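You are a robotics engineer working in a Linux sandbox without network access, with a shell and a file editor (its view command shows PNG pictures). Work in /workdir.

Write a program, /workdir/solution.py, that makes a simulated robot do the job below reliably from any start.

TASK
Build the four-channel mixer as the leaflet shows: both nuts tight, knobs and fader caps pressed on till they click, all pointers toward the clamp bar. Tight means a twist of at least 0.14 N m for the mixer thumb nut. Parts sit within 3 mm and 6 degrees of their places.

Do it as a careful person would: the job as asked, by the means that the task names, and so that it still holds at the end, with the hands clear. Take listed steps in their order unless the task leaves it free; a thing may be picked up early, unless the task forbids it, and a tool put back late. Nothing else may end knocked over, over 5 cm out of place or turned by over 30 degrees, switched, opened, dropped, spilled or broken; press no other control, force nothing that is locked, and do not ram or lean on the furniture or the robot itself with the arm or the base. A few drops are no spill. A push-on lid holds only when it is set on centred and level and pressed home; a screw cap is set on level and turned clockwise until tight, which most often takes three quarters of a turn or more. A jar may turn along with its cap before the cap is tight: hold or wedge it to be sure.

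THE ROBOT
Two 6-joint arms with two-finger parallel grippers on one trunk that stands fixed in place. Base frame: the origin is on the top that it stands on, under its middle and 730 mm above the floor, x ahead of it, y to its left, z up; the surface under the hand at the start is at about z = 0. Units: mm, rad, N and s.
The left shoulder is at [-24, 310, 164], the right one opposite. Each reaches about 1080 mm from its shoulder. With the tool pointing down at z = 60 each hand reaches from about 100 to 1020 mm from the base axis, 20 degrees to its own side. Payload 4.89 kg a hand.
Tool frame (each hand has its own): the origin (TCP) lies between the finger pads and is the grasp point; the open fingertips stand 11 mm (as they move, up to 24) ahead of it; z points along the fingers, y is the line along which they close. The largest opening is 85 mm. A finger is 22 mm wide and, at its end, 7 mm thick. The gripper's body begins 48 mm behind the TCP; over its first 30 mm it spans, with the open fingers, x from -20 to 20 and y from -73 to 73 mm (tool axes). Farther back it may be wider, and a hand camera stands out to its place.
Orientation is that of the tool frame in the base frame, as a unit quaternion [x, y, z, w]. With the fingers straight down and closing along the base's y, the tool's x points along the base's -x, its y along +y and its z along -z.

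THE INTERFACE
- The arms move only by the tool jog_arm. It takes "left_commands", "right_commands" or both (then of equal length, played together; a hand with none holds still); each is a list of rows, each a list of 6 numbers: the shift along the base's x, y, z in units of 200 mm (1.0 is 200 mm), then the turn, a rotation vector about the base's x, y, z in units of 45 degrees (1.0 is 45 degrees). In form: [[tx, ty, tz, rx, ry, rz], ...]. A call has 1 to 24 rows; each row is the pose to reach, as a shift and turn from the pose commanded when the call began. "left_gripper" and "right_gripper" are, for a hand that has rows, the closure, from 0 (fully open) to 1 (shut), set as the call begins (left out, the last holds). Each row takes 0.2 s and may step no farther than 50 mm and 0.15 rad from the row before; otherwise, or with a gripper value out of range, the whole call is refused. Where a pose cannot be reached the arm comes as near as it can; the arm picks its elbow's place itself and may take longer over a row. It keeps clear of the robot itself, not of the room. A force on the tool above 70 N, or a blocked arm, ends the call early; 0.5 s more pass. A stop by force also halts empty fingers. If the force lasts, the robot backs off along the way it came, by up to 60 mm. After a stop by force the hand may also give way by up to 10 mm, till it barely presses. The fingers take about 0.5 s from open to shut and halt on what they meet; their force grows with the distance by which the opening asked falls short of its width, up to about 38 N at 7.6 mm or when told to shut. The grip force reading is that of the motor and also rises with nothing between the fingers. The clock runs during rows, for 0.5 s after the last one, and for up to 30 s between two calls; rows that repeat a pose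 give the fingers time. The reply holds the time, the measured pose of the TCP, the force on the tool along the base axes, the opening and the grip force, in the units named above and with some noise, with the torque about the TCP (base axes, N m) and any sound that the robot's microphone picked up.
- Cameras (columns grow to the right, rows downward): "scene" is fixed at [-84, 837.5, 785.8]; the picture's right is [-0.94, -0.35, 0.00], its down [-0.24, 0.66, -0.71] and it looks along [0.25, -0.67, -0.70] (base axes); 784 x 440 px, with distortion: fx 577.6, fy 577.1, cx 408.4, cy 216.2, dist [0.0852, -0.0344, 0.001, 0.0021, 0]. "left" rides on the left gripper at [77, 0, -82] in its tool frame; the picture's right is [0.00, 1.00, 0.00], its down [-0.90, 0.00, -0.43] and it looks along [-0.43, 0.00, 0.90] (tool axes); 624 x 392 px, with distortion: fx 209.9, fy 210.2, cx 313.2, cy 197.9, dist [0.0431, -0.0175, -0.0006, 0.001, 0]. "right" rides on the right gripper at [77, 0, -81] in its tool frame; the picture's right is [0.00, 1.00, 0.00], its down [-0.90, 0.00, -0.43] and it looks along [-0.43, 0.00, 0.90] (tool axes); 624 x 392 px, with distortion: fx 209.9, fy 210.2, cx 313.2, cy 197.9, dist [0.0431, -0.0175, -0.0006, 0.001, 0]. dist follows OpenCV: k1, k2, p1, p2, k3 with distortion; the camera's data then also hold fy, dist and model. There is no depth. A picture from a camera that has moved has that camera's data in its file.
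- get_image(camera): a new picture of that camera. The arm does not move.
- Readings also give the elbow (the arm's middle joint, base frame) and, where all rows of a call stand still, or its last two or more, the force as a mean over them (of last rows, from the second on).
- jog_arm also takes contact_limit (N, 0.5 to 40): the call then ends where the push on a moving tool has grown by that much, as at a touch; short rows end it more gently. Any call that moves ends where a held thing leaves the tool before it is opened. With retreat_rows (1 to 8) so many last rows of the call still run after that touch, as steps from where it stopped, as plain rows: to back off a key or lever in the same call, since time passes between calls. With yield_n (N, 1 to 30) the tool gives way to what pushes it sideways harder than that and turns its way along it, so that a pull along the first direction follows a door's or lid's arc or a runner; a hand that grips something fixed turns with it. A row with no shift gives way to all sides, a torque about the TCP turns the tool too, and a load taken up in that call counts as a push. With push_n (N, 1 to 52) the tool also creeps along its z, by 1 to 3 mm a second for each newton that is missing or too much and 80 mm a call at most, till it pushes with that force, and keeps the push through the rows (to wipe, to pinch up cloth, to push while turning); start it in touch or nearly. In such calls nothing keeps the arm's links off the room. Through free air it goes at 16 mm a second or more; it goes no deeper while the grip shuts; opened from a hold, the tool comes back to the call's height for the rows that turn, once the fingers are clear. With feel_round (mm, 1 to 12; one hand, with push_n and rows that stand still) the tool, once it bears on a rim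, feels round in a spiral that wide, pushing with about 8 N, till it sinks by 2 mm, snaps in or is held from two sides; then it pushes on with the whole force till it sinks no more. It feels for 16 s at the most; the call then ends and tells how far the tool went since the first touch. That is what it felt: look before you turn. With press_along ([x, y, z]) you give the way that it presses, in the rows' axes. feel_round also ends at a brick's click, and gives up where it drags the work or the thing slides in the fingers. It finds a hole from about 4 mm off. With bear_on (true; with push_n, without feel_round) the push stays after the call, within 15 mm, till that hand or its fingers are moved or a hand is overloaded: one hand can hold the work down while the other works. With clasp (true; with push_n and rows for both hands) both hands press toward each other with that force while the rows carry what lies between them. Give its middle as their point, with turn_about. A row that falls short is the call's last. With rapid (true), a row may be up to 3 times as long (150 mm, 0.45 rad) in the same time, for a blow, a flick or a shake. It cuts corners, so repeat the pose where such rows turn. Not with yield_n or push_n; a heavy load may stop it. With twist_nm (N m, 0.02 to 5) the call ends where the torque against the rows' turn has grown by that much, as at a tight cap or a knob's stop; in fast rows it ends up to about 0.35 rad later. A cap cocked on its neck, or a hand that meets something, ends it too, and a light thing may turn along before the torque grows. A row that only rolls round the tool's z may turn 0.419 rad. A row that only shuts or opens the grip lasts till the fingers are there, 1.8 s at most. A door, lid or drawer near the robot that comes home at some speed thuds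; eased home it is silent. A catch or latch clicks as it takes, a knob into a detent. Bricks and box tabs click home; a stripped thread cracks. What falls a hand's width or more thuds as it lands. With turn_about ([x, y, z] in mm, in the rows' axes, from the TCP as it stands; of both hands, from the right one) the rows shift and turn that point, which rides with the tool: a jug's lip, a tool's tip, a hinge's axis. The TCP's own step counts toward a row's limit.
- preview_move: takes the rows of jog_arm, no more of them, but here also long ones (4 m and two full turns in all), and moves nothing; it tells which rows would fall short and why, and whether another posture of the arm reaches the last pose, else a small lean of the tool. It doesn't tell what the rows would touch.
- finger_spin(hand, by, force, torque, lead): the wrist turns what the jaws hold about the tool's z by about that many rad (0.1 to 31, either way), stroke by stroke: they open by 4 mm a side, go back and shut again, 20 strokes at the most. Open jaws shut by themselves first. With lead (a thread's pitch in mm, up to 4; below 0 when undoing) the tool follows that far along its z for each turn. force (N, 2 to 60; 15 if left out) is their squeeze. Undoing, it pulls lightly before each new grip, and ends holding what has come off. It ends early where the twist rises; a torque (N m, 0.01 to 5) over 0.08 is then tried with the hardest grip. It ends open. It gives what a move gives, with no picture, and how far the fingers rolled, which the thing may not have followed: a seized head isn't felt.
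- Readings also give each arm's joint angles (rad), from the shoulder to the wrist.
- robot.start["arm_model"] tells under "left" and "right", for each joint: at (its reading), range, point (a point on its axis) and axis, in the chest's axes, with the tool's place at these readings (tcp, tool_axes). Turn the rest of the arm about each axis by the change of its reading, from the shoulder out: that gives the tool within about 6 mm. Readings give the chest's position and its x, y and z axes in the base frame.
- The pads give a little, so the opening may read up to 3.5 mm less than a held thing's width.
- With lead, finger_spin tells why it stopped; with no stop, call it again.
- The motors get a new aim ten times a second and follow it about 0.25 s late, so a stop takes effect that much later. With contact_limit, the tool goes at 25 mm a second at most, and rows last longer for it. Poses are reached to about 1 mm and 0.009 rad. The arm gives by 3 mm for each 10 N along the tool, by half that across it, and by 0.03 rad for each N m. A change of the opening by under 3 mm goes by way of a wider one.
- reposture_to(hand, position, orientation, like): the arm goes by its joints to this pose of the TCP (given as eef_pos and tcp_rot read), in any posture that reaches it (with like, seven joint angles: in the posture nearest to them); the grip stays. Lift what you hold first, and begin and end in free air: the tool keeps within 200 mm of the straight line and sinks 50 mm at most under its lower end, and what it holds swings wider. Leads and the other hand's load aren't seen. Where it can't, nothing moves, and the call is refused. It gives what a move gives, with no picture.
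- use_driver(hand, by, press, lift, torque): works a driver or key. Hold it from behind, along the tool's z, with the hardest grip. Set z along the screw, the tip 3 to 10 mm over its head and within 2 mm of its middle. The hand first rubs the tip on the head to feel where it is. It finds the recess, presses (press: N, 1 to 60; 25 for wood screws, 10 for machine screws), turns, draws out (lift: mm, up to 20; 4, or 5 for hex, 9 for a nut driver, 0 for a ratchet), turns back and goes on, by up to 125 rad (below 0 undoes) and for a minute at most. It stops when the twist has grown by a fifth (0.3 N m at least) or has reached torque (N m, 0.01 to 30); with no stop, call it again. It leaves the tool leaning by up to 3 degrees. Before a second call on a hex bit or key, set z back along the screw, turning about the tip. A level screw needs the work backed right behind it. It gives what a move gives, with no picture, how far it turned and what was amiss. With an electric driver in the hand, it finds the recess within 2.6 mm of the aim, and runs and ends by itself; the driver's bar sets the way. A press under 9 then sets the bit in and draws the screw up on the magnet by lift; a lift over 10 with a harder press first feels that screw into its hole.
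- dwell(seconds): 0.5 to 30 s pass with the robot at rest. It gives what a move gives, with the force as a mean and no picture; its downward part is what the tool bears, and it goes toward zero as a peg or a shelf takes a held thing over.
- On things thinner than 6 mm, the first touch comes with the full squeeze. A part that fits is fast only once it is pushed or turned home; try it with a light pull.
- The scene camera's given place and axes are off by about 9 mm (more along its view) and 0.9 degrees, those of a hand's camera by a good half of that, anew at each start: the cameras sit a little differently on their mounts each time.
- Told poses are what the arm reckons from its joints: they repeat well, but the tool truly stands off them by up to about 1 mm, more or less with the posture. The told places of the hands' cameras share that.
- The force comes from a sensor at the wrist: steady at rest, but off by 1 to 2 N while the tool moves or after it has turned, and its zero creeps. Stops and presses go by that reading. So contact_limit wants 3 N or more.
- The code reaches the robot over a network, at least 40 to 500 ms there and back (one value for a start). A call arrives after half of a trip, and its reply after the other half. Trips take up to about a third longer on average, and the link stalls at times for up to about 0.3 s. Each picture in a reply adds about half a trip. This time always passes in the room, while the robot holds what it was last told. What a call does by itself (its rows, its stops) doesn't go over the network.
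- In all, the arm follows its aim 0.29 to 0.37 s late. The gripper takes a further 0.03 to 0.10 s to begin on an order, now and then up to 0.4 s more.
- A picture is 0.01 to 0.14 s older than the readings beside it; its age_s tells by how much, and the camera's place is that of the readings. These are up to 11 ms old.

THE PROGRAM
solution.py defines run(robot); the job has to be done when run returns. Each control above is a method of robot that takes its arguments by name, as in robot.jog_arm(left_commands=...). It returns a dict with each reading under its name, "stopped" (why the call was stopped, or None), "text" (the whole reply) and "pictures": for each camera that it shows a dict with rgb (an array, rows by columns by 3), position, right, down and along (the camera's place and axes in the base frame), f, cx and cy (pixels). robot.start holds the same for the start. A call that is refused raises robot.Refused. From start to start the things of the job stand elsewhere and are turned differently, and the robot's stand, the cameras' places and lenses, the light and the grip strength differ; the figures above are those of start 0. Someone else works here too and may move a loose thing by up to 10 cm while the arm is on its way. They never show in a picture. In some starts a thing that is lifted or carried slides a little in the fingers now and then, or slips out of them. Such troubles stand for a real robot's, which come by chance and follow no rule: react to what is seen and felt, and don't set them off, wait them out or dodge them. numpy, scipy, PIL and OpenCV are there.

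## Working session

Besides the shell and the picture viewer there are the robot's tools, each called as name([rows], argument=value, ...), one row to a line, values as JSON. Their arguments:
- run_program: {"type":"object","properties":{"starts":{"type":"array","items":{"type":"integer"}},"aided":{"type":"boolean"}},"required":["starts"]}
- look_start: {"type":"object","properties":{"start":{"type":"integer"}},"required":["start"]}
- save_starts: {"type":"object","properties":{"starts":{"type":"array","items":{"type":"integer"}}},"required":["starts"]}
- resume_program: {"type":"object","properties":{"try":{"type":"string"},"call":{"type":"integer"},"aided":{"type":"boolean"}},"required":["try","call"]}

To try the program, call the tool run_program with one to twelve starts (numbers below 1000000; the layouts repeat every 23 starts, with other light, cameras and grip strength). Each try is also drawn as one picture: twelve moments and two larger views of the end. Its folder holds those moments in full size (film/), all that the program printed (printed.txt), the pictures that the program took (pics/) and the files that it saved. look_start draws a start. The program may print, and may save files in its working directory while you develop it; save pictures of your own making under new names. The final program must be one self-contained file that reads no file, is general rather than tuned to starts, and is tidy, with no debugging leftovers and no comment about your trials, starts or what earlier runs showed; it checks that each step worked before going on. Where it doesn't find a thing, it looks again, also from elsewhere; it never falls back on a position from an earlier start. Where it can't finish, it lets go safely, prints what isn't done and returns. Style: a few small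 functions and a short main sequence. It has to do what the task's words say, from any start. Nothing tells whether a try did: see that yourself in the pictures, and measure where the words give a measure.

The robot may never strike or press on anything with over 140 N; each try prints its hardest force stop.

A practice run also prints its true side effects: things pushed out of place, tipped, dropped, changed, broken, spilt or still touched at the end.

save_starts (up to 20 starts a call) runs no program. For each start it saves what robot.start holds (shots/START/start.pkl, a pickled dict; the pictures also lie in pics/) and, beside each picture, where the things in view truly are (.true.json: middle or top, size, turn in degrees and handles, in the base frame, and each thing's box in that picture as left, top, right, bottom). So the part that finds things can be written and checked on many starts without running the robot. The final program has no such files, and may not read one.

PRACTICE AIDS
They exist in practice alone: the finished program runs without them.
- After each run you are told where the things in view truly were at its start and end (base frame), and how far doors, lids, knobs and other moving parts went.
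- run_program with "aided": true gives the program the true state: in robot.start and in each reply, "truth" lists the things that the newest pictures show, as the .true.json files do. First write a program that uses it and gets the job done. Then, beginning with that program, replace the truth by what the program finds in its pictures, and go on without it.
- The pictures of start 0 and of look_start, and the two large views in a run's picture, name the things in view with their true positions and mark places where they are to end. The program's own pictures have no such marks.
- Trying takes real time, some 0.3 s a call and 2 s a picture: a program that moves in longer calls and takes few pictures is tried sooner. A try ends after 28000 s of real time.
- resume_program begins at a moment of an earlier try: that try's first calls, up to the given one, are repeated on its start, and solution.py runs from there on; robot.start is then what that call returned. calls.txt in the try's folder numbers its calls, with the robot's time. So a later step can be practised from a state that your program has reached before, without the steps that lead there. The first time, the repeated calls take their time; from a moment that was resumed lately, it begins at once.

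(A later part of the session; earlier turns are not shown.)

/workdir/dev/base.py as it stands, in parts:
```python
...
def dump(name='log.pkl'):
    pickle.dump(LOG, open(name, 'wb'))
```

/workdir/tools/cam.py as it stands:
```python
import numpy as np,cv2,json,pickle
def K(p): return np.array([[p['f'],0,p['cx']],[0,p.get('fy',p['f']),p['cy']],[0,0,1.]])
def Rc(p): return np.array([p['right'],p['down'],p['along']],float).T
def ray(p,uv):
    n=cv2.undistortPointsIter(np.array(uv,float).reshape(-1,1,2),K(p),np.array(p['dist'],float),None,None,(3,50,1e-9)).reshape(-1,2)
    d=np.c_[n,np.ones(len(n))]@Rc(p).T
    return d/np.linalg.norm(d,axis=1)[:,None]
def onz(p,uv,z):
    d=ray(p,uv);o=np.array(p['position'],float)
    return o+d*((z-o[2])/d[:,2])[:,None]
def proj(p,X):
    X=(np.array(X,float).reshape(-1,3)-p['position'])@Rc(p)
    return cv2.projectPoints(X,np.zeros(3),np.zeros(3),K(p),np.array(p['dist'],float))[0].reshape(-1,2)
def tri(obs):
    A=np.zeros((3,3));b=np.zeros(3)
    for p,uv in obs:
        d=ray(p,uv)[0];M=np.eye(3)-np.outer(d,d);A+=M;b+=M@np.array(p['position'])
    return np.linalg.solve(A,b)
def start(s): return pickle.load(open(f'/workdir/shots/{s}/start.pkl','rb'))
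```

View /workdir/view/a.png

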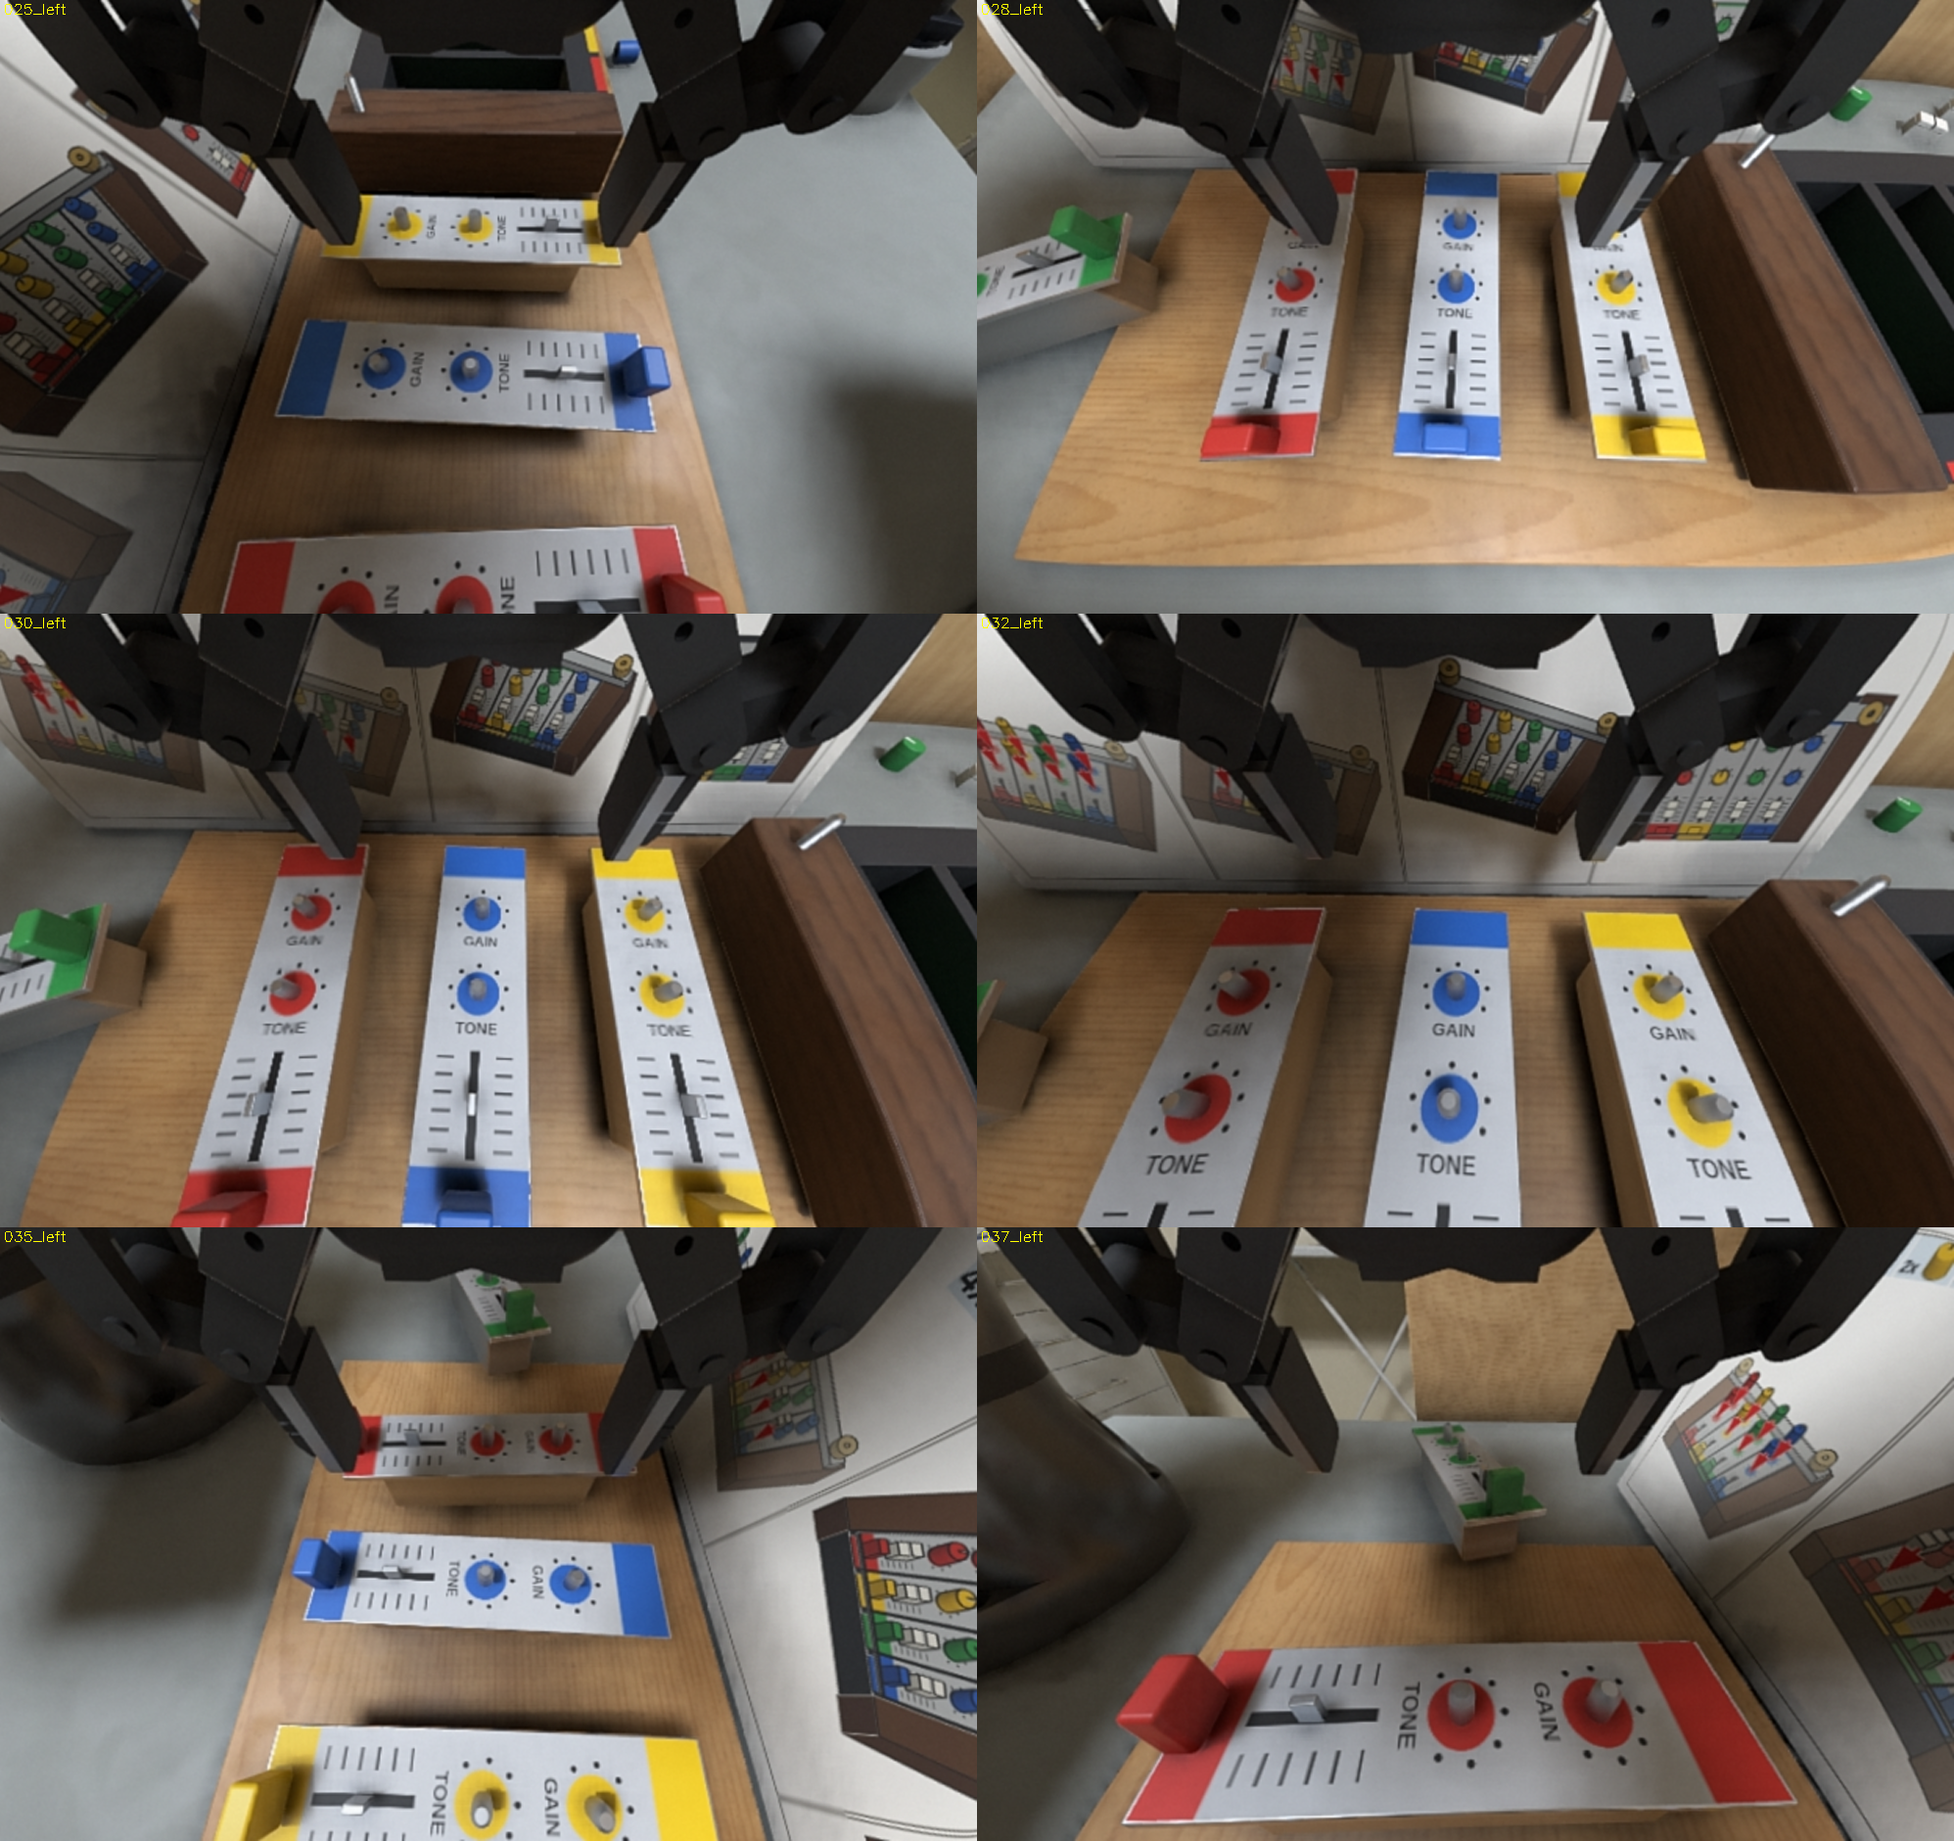

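View /workdir/view/b.png

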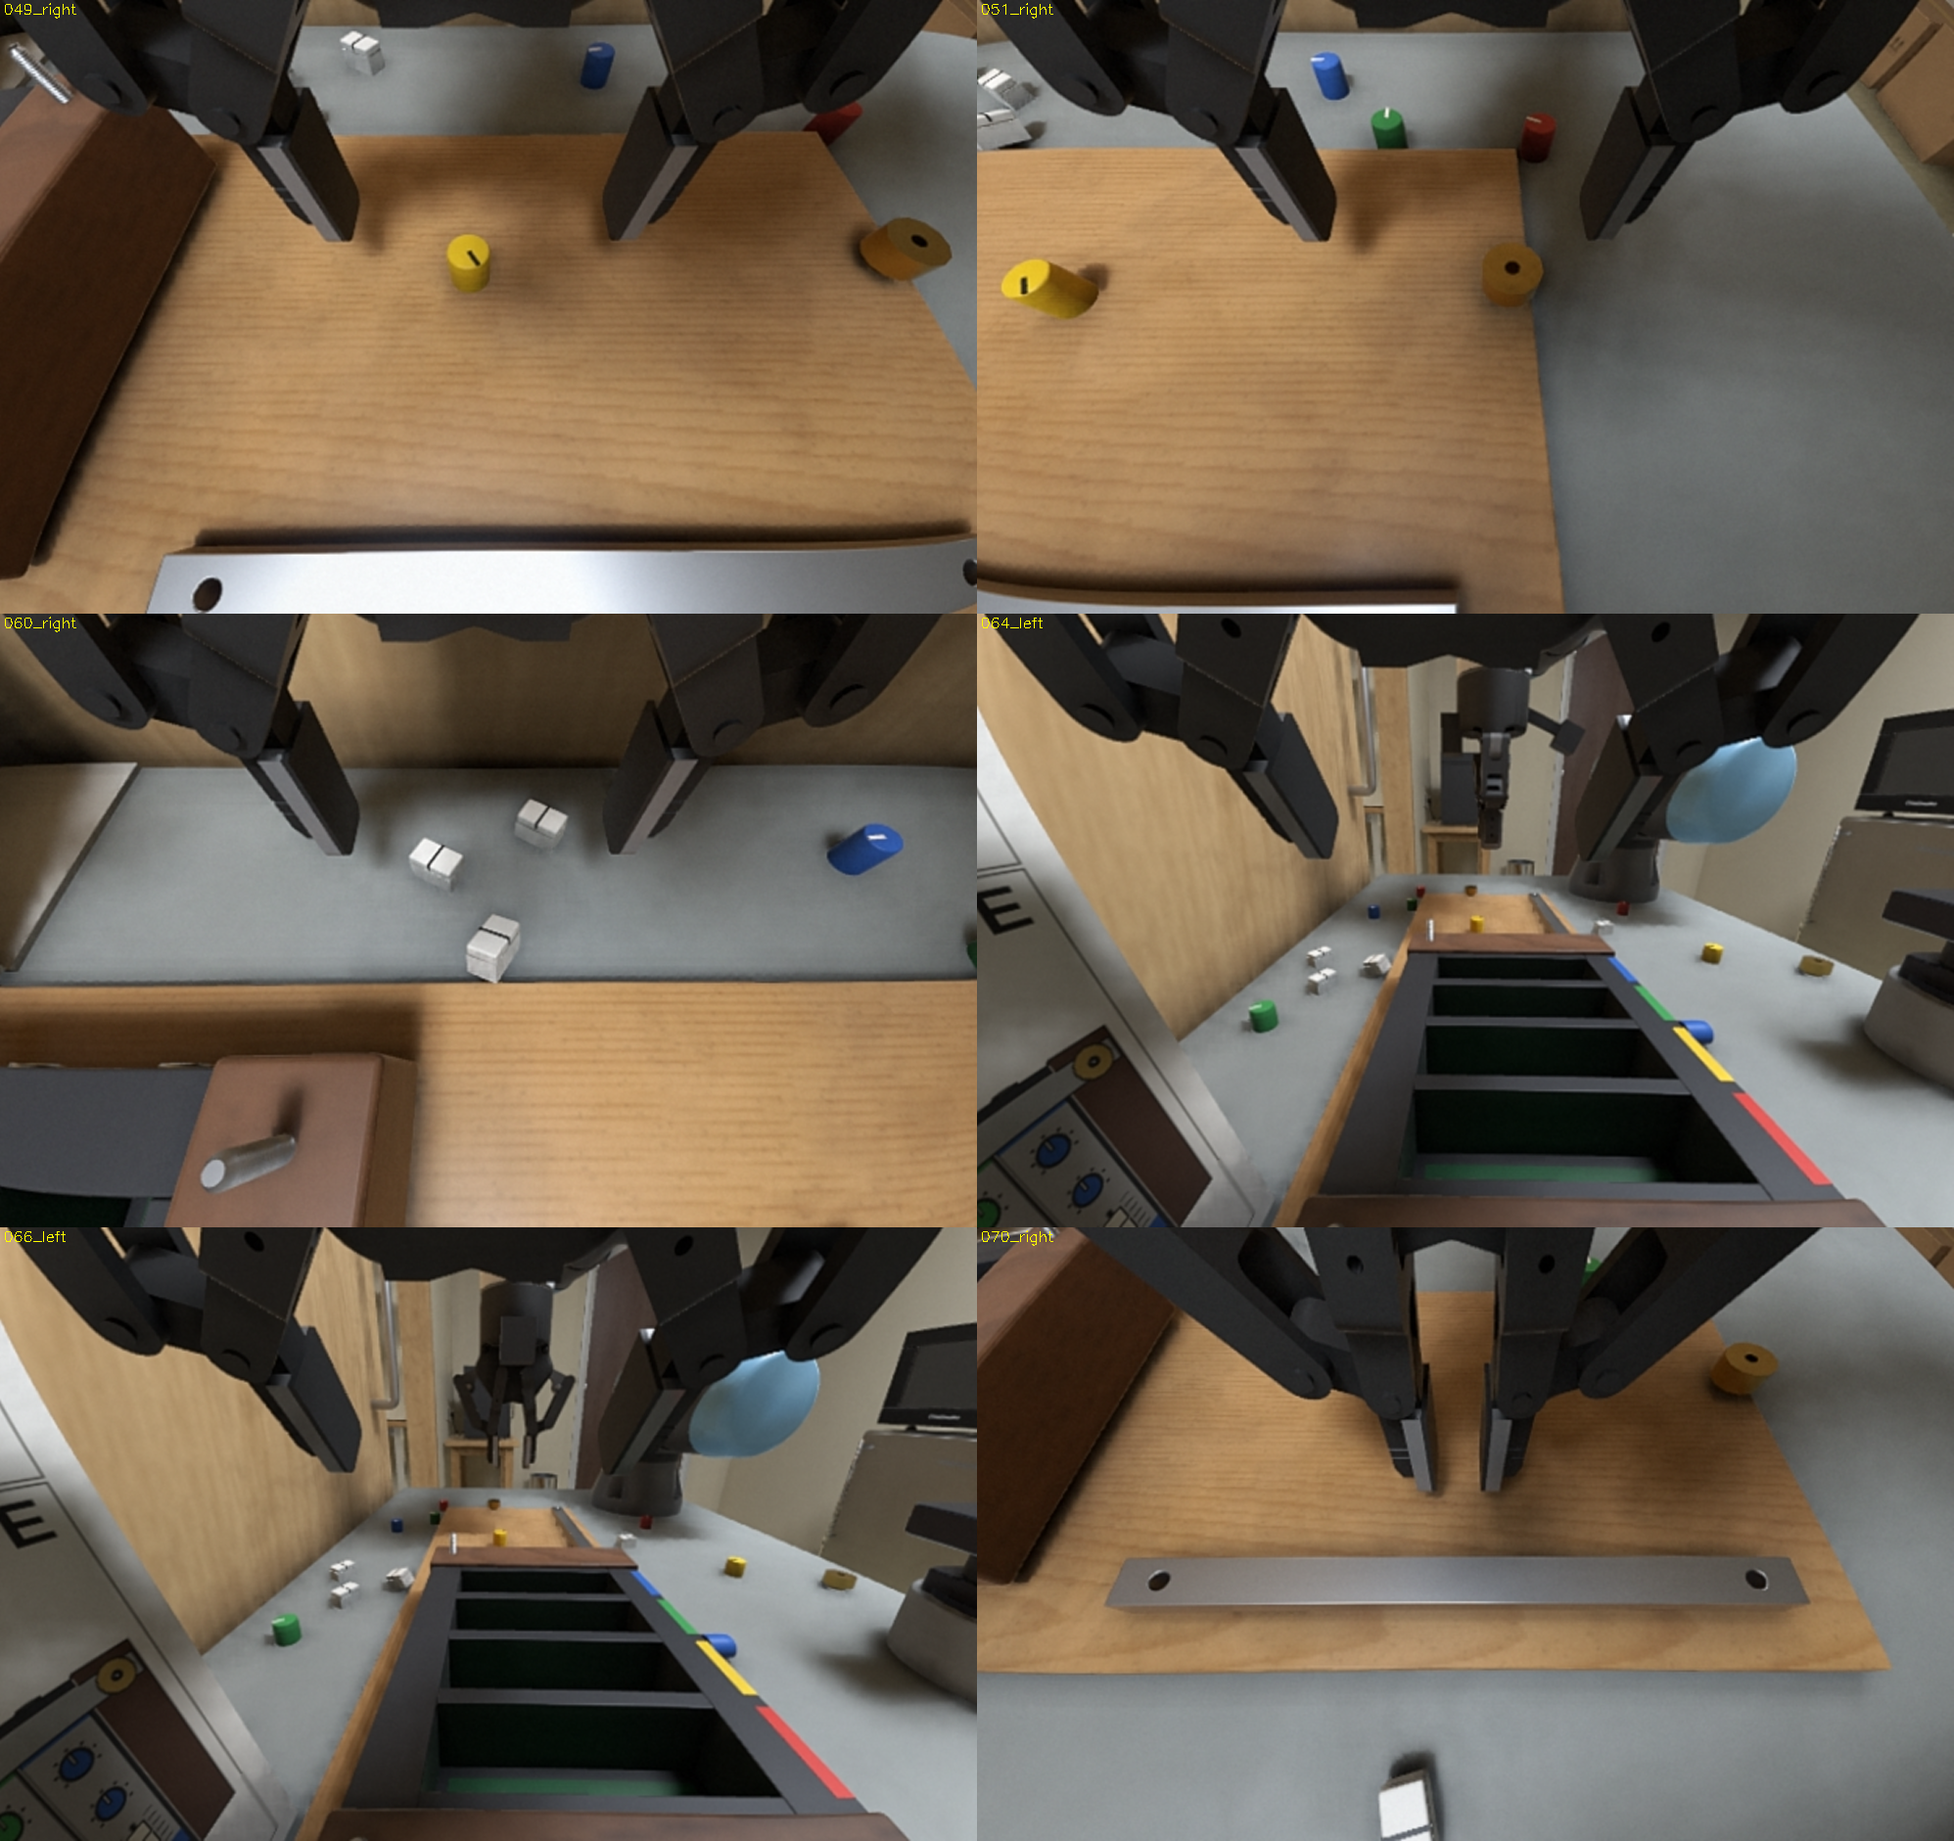

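```bash
cd /workdir; cat > tools/ba.py <<'E'
import sys;sys.path.insert(0,'/workdir/tools')
from cam import *
from scipy.optimize import least_squares
from scipy.spatial.transform import Rotation as Rot
def fix(p,m):
    q=dict(p);R=Rc(p);u,_,v=np.linalg.svd(R);R=u@v
    q['position']=p['position']+R@m[:3];R=R@Rot.from_rotvec(m[3:6]).as_matrix()
    q['right'],q['down'],q['along']=R.T
    if len(m)>6:
        q['f']=p['f']*(1+m[6]);q['fy']=p['fy']*(1+m[7]);q['cx']=p['cx']+m[8];q['cy']=p['cy']+m[9];q['dist']=p['dist']+np.r_[m[10],m[11],0,0,0]
    return q
def ortho(p,z,x0,x1,y0,y1,s):
    xs=np.arange(x1,x0,-s);ys=np.arange(y1,y0,-s)
    Y,X=np.meshgrid(ys,xs);P=np.stack([X,Y,np.full_like(X,z)],-1)
    c=(P-p['position'])@Rc(p);a=c[...,0]/c[...,2];b=c[...,1]/c[...,2];r=a*a+b*b;k=p['dist'];g=1+k[0]*r+k[1]*r*r
    u=p['f']*(a*g+2*k[2]*a*b+k[3]*(r+2*a*a))+p['cx'];v=p['fy']*(b*g+k[2]*(r+2*b*b)+2*k[3]*a*b)+p['cy']
    u[(c[...,2]<1)|(r>3.2)]=-10
    return cv2.remap(p['rgb'],u.astype('f'),v.astype('f'),cv2.INTER_CUBIC),u,v
def matches(P,z,box,s=0.7):
    O=[]
    for p in P:
        im,u,v=ortho(p,z,*box,s);g=cv2.cvtColor(im,cv2.COLOR_RGB2GRAY)
        ok=((u>8)&(u<616)&(v>8)&(v<228)).astype('u1')
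        O.append((g,ok,u,v))
    M=[]
    for i in range(len(P)):
        c=cv2.goodFeaturesToTrack(O[i][0],200,0.03,6,mask=cv2.erode(O[i][1],np.ones((15,15))))
        if c is None: continue
        for j in range(i+1,len(P)):
            for x,y in c.reshape(-1,2).astype(int):
                h,w=7,25
                if min(x,y)<h+w or x+h+w>=O[i][0].shape[1] or y+h+w>=O[i][0].shape[0] or not O[j][1][y,x]: continue
                r=cv2.matchTemplate(O[j][0][y-h-w:y+h+w+1,x-h-w:x+h+w+1],O[i][0][y-h:y+h+1,x-h:x+h+1],cv2.TM_CCOEFF_NORMED)
                _,mx,_,(a,b)=cv2.minMaxLoc(r)
                if mx<0.93 or min(a,b)==0 or max(a,b)==2*w: continue
                A=np.array([[dx*dx,dy*dy,dx*dy,dx,dy,1] for dy in(-1,0,1) for dx in(-1,0,1)]);q=np.linalg.lstsq(A,r[b-1:b+2,a-1:a+2].ravel(),rcond=None)[0]
                d=np.linalg.solve([[2*q[0],q[2]],[q[2],2*q[1]]],-q[3:5])
                if abs(d).max()>1: continue
                xx,yy=x+a-w+d[0],y+b-w+d[1]
                if not O[j][1][int(yy),int(xx)]: continue
                uv=[cv2.getRectSubPix(O[j][k].astype('f'),(1,1),(float(xx),float(yy)))[0,0] for k in(2,3)]
                M.append((i,j,O[i][2][y,x],O[i][3][y,x],*uv))
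    return np.array(M)
def resid(m,P,M):
    Q=[fix(p,m) for p in P];d1=np.zeros((len(M),3));d2=d1.copy();o1=d1.copy();o2=d1.copy()
    for k,q in enumerate(Q):
        a=M[:,0]==k;b=M[:,1]==k
        if a.any(): d1[a]=ray(q,M[a,2:4]);o1[a]=q['position']
        if b.any(): d2[b]=ray(q,M[b,4:6]);o2[b]=q['position']
    n=np.cross(d1,d2);return ((o2-o1)*n).sum(1)/np.linalg.norm(n,axis=1)
if __name__=='__main__':
    LOG=pickle.load(open('/workdir/runs/005_start0/log.pkl','rb'))
    P=[l[2]['pictures']['left'] for l in LOG if l[0]=='L']
    M=matches(P,41,(180,400,-140,380));print(len(M));pickle.dump(M,open('/tmp/M.pkl','wb'))
    np.set_printoptions(precision=4,suppress=True)
    for n in(6,12):
        m=np.zeros(n)
        for f in(2,0.3): m=least_squares(resid,m,args=(P,M),loss='cauchy',f_scale=f,x_scale='jac').x
        r=resid(m,P,M);print(m,np.percentile(abs(r),[25,50,75,90]))
        np.save(f'/tmp/m{n}.npy',m)
E
python3 tools/ba.py; python3 - <<'E'
import sys;sys.path.insert(0,'tools')
from cam import *
from scipy.spatial.transform import Rotation as Rot
np.set_printoptions(precision=3,suppress=True,linewidth=200)
for s in range(8):
    d=start(s)
    for h in('left','right'):
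        p=d['pictures'][h];R=Rot.from_quat(d[h+'_tcp_rot'])
        print(s,h,R.inv().apply(p['position']-d[h+'_eef_pos']),R.inv().apply(p['along']),R.inv().apply(p['right']),p['f'],p['fy'],p['cx'],p['cy'],p['dist'])
E
```

```text
1763
[-2.7978  2.1073 -0.1087 -0.004   0.0028 -0.0092] [0.0787 0.1761 0.3236 1.1169]
[-3.0375  2.215  -0.2071 -0.0041  0.0014 -0.0091  0.0007  0.0005 -0.7224
  0.149  -0.0014  0.0008] [0.0837 0.1705 0.2981 1.1252]
0 left [ 77.036  -0.4   -81.854] [-0.429 -0.001  0.903] [-0.     1.     0.001] 209.9 210.2 313.2 197.9 [ 0.043 -0.018 -0.001  0.001  0.   ]
0 right [ 77.076  -0.109 -81.109] [-0.429  0.001  0.903] [ 0.001  1.    -0.   ] 209.9 210.2 313.2 197.9 [ 0.043 -0.018 -0.001  0.001  0.   ]
1 left [ 76.899  -0.454 -81.6  ] [-0.432  0.     0.902] [0.001 1.    0.   ] 209.9 210.2 313.2 197.9 [ 0.043 -0.018 -0.001  0.001  0.   ]
1 right [ 76.9  -0.3 -81.1] [-0.431  0.001  0.902] [ 0.001  1.    -0.001] 209.9 210.2 313.2 197.9 [ 0.043 -0.018 -0.001  0.001  0.   ]
2 left [ 76.536   0.7   -81.953] [-0.43  -0.001  0.903] [0.    1.    0.001] 209.9 210.2 313.2 197.9 [ 0.043 -0.018 -0.001  0.001  0.   ]
2 right [ 76.5   0.  -81.3] [-0.431 -0.     0.902] [0.001 1.    0.001] 209.9 210.2 313.2 197.9 [ 0.043 -0.018 -0.001  0.001  0.   ]
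3 left [ 76.899  -0.654 -81.8  ] [-0.43  -0.001  0.903] [0.    1.    0.002] 209.9 210.2 313.2 197.9 [ 0.043 -0.018 -0.001  0.001  0.   ]
3 right [ 77.163  -0.254 -80.845] [-0.431  0.     0.903] [-0.001  1.    -0.   ] 209.9 210.2 313.2 197.9 [ 0.043 -0.018 -0.001  0.001  0.   ]
4 left [ 77.5  -0.5 -82.1] [-0.43   0.001  0.903] [ 0.  1. -0.] 209.9 210.2 313.2 197.9 [ 0.043 -0.018 -0.001  0.001  0.   ]
4 right [ 77.   -0.2 -81.1] [-0.429 -0.     0.903] [-0.  1.  0.] 209.9 210.2 313.2 197.9 [ 0.043 -0.018 -0.001  0.001  0.   ]
5 left [ 77.163  -0.437 -81.547] [-0.431 -0.001  0.902] [0.001 1.    0.002] 209.9 210.2 313.2 197.9 [ 0.043 -0.018 -0.001  0.001  0.   ]
5 right [ 77.2     0.092 -81.2  ] [-0.43   0.     0.903] [0.001 1.    0.   ] 209.9 210.2 313.2 197.9 [ 0.043 -0.018 -0.001  0.001  0.   ]
6 left [ 77.5   0.2 -81.8] [-0.431 -0.     0.902] [0.    1.    0.001] 209.9 210.2 313.2 197.9 [ 0.043 -0.018 -0.001  0.001  0.   ]
6 right [ 76.938  -0.324 -81.053] [-0.431  0.001  0.903] [ 0.001  1.    -0.001] 209.9 210.2 313.2 197.9 [ 0.043 -0.018 -0.001  0.001  0.   ]
7 left [ 76.6    -0.037 -81.7  ] [-0.43   0.001  0.903] [0.002 1.    0.   ] 209.9 210.2 313.2 197.9 [ 0.043 -0.018 -0.001  0.001  0.   ]
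7 right [ 76.739   0.184 -81.054] [-0.43   0.002  0.903] [ 0.002  1.    -0.001] 209.9 210.2 313.2 197.9 [ 0.043 -0.018 -0.001  0.001  0.   ]
```

```bash
cd /workdir; cat > /tmp/o.py <<'E'
import sys;sys.path.insert(0,'/workdir/tools')
from ba import *
LOG=pickle.load(open('/workdir/runs/005_start0/log.pkl','rb'))
P0=[l[2]['pictures']['left'] for l in LOG if l[0]=='L'];m=np.load('/tmp/m6.npy');P=[fix(p,m) for p in P0]
M=pickle.load(open('/tmp/M.pkl','rb'));r=resid(m,P0,M);M=M[abs(r)<0.3]
X=np.array([tri([(P[int(a[0])],a[2:4]),(P[int(a[1])],a[4:6])]) for a in M])
np.set_printoptions(precision=2,suppress=True,linewidth=200)
for name,s in(('case',(abs(X[:,1]-20)<78)&(X[:,0]>210)&(X[:,0]<370)),('strip',(X[:,1]>170)&(X[:,1]<360)&(X[:,0]>220)&(X[:,0]<365))):
    print(name,s.sum(),np.percentile(X[s,2],[10,25,50,75,90]))
def grid(im,x0,x1,y0,y1,s,step=10):
    im=im.copy()
    for x in range(int(np.ceil(x0/step)*step),int(x1),step):
        v=int(round((x1-x)/s));cv2.line(im,(0,v),(12,v),(255,255,0),1);cv2.putText(im,str(x),(13,v+4),0,0.4,(255,255,0))
    for y in range(int(np.ceil(y0/step)*step),int(y1),step):
        v=int(round((y1-y)/s));cv2.line(im,(v,0),(v,12),(255,255,0),1);cv2.putText(im,str(y),(v-12,24),0,0.4,(255,255,0))
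    return im
if __name__=='__main__':
    b=(200,385,-105,145);s=0.2
    a=np.median([ortho(p,41,*b,s)[0] for p in P[:9]],0).astype('u1')
    b2=(210,375,130,380)
    c=np.median([ortho(P[k],41,*b2,s)[0] for k in(9,10,11,13,15)],0).astype('u1')
    cv2.imwrite('view/a.png',np.vstack([grid(a,*b,s),grid(c,*b2,s)])[:,:,::-1])
E
python3 /tmp/o.py
```

```text
case 554 [49.92 50.65 51.46 52.03 52.7 ]
strip 652 [43.01 43.46 43.74 44.16 44.53]
```

View /workdir/view/a.png

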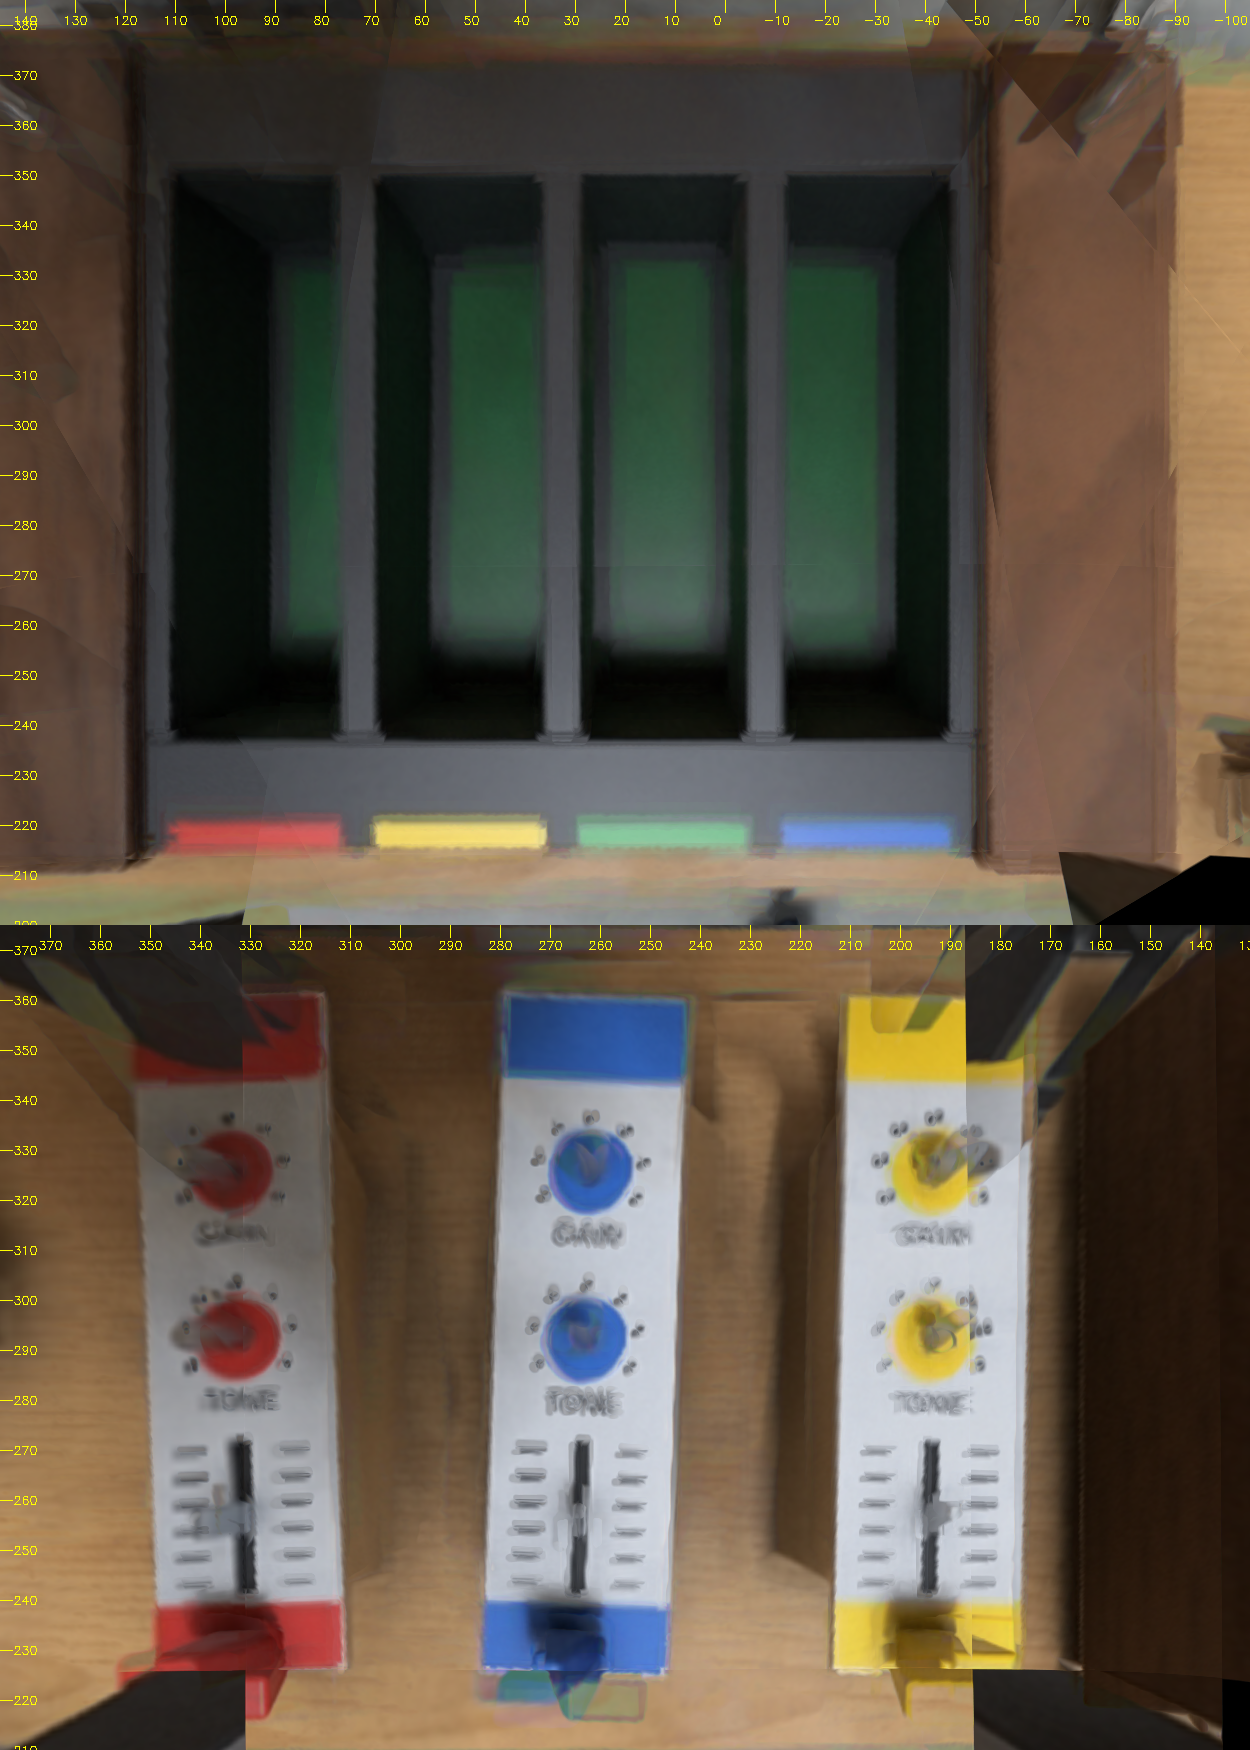

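```bash
cd /workdir; sed -i 's/ortho(p,41,\*b,s)/ortho(p,51.5,*b,s)/; s/ortho(P\[k\],41/ortho(P[k],43.7/' /tmp/o.py; python3 /tmp/o.py
```

```text
case 554 [49.92 50.65 51.46 52.03 52.7 ]
strip 652 [43.01 43.46 43.74 44.16 44.53]
```

View /workdir/view/a.png

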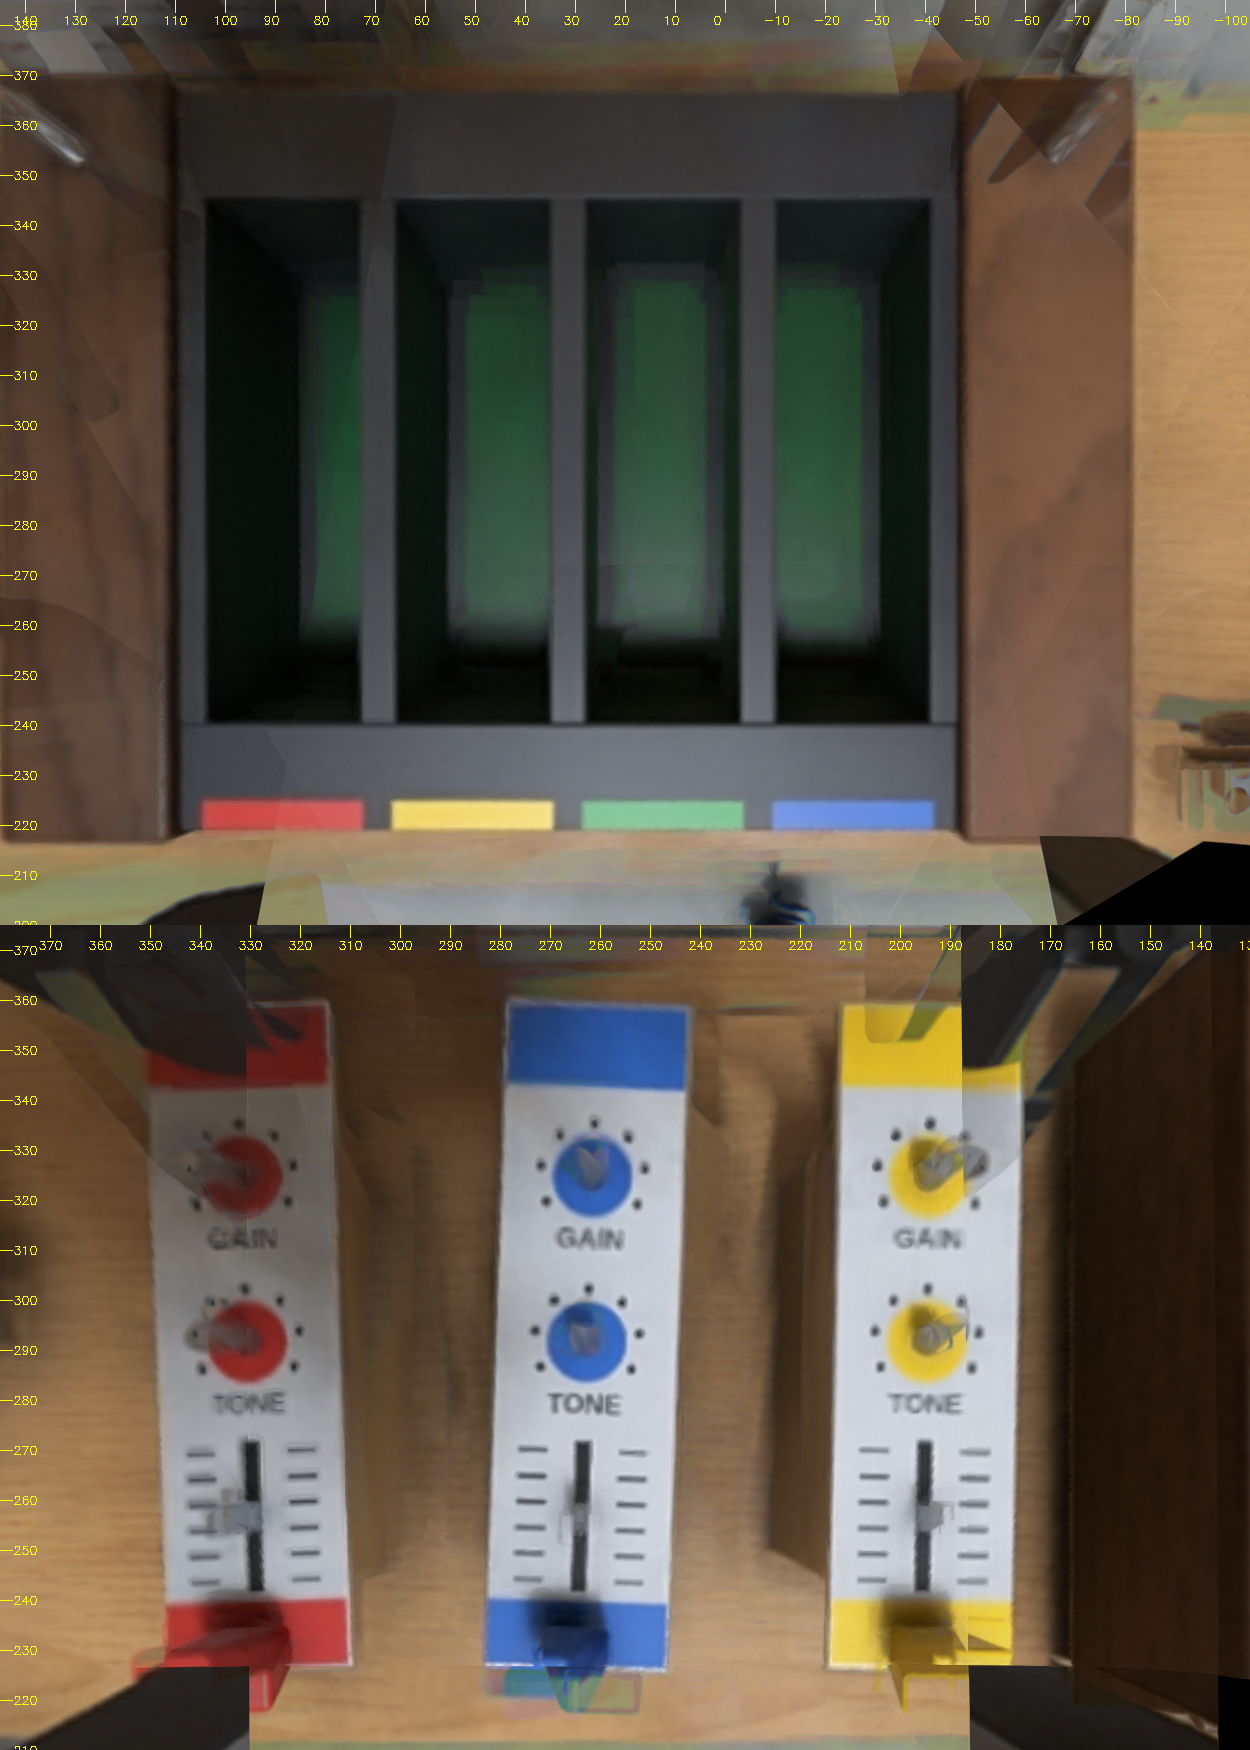

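```bash
cd /workdir; cat > tools/ov.py <<'E'
import sys;sys.path.insert(0,'/workdir/tools')
from ba import *
def box(x0,x1,y0,y1,z0,z1):
    c=np.array([[x,y,z] for x in(x0,x1) for y in(y0,y1) for z in(z0,z1)],float)
    return [c[[i,j]] for i in range(8) for j in range(i) if bin(i^j).count('1')==1]
def cyl(x,y,r,z0,z1):
    a=np.linspace(0,2*np.pi,25);return [np.c_[x+r*np.cos(a),y+r*np.sin(a),a*0+z] for z in(z0,z1)]
def over(p,lines,ctr,half=60,sc=5,col=(0,255,255)):
    c=proj(p,ctr)[0];M=np.array([[-sc,0,(c[0]+half)*sc],[0,-sc,(c[1]+half)*sc]])
    im=cv2.warpAffine(p['rgb'],M,(2*half*sc,2*half*sc),flags=cv2.INTER_CUBIC)
    im=(255*(im/255)**0.7).astype('u1')
    for l in lines:
        l=np.vstack([np.linspace(a,b,max(2,int(np.linalg.norm(a-b)/1.5)))for a,b in zip(l[:-1],l[1:])])
        for q in proj(p,l)@M[:,:2].T+M[:,2]:
            if abs(q).max()<5000: cv2.circle(im,(int(round(q[0])),int(round(q[1]))),1,col,-1)
    return im
def tile(ims,cols,out):
    ims=list(ims)
    while len(ims)%cols: ims.append(np.zeros_like(ims[0]))
    cv2.imwrite(out,np.vstack([np.hstack(ims[i:i+cols]) for i in range(0,len(ims),cols)])[:,:,::-1])
E
cat > /tmp/o2.py <<'E'
import sys;sys.path.insert(0,'/workdir/tools')
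from ov import *
LOG=pickle.load(open('/workdir/runs/005_start0/log.pkl','rb'))
m=np.load('/tmp/m6.npy');P=[fix(l[2]['pictures']['left'],m) for l in LOG if l[1]=='left']
S=box(-67,67,-18.5,18.5,-2,0)+box(-52,52,-15,15,-34,-2)+box(-65,-57,-7,7,0,18)+cyl(32,0,3,0,10)+cyl(-1,0,3,0,10)+box(-39,-33,-1,1,0,9)
def at(x,y,z,yaw,pitch=0): 
    R=Rot.from_euler('yz',[pitch,yaw],degrees=True);return [R.apply(l)+[x,y,z] for l in S]
red=at(293.2,330.5,43.7,1.9);blue=at(293,262.7,43.7,-2);yel=at(293,194.7,43.7,-1);gr=at(290,471,39.5,107,6)
C=cyl(352,31.4+97,2.5,53.5,73.5)+cyl(352,31.4-97,2.5,53.5,73.5)+box(219,367,31.4+77.5,31.4+111,9.5,53.5)+box(219,367,31.4-77.5,31.4-111,9.5,53.5)
tile([over(P[14],red,[245,331,50]),over(P[14],red,[310,331,50]),over(P[9],yel,[330,195,30]),over(P[9],yel,[255,195,30]),over(P[11],gr,[300,420,35]),over(P[14],gr,[300,420,35]),over(P[12],C,[352,128,60]),over(P[9],C,[352,128,60]),over(P[18],C,[352,-66,60])],3,'view/a.png')
E
python3 /tmp/o2.py
```

```text
(no output)
```

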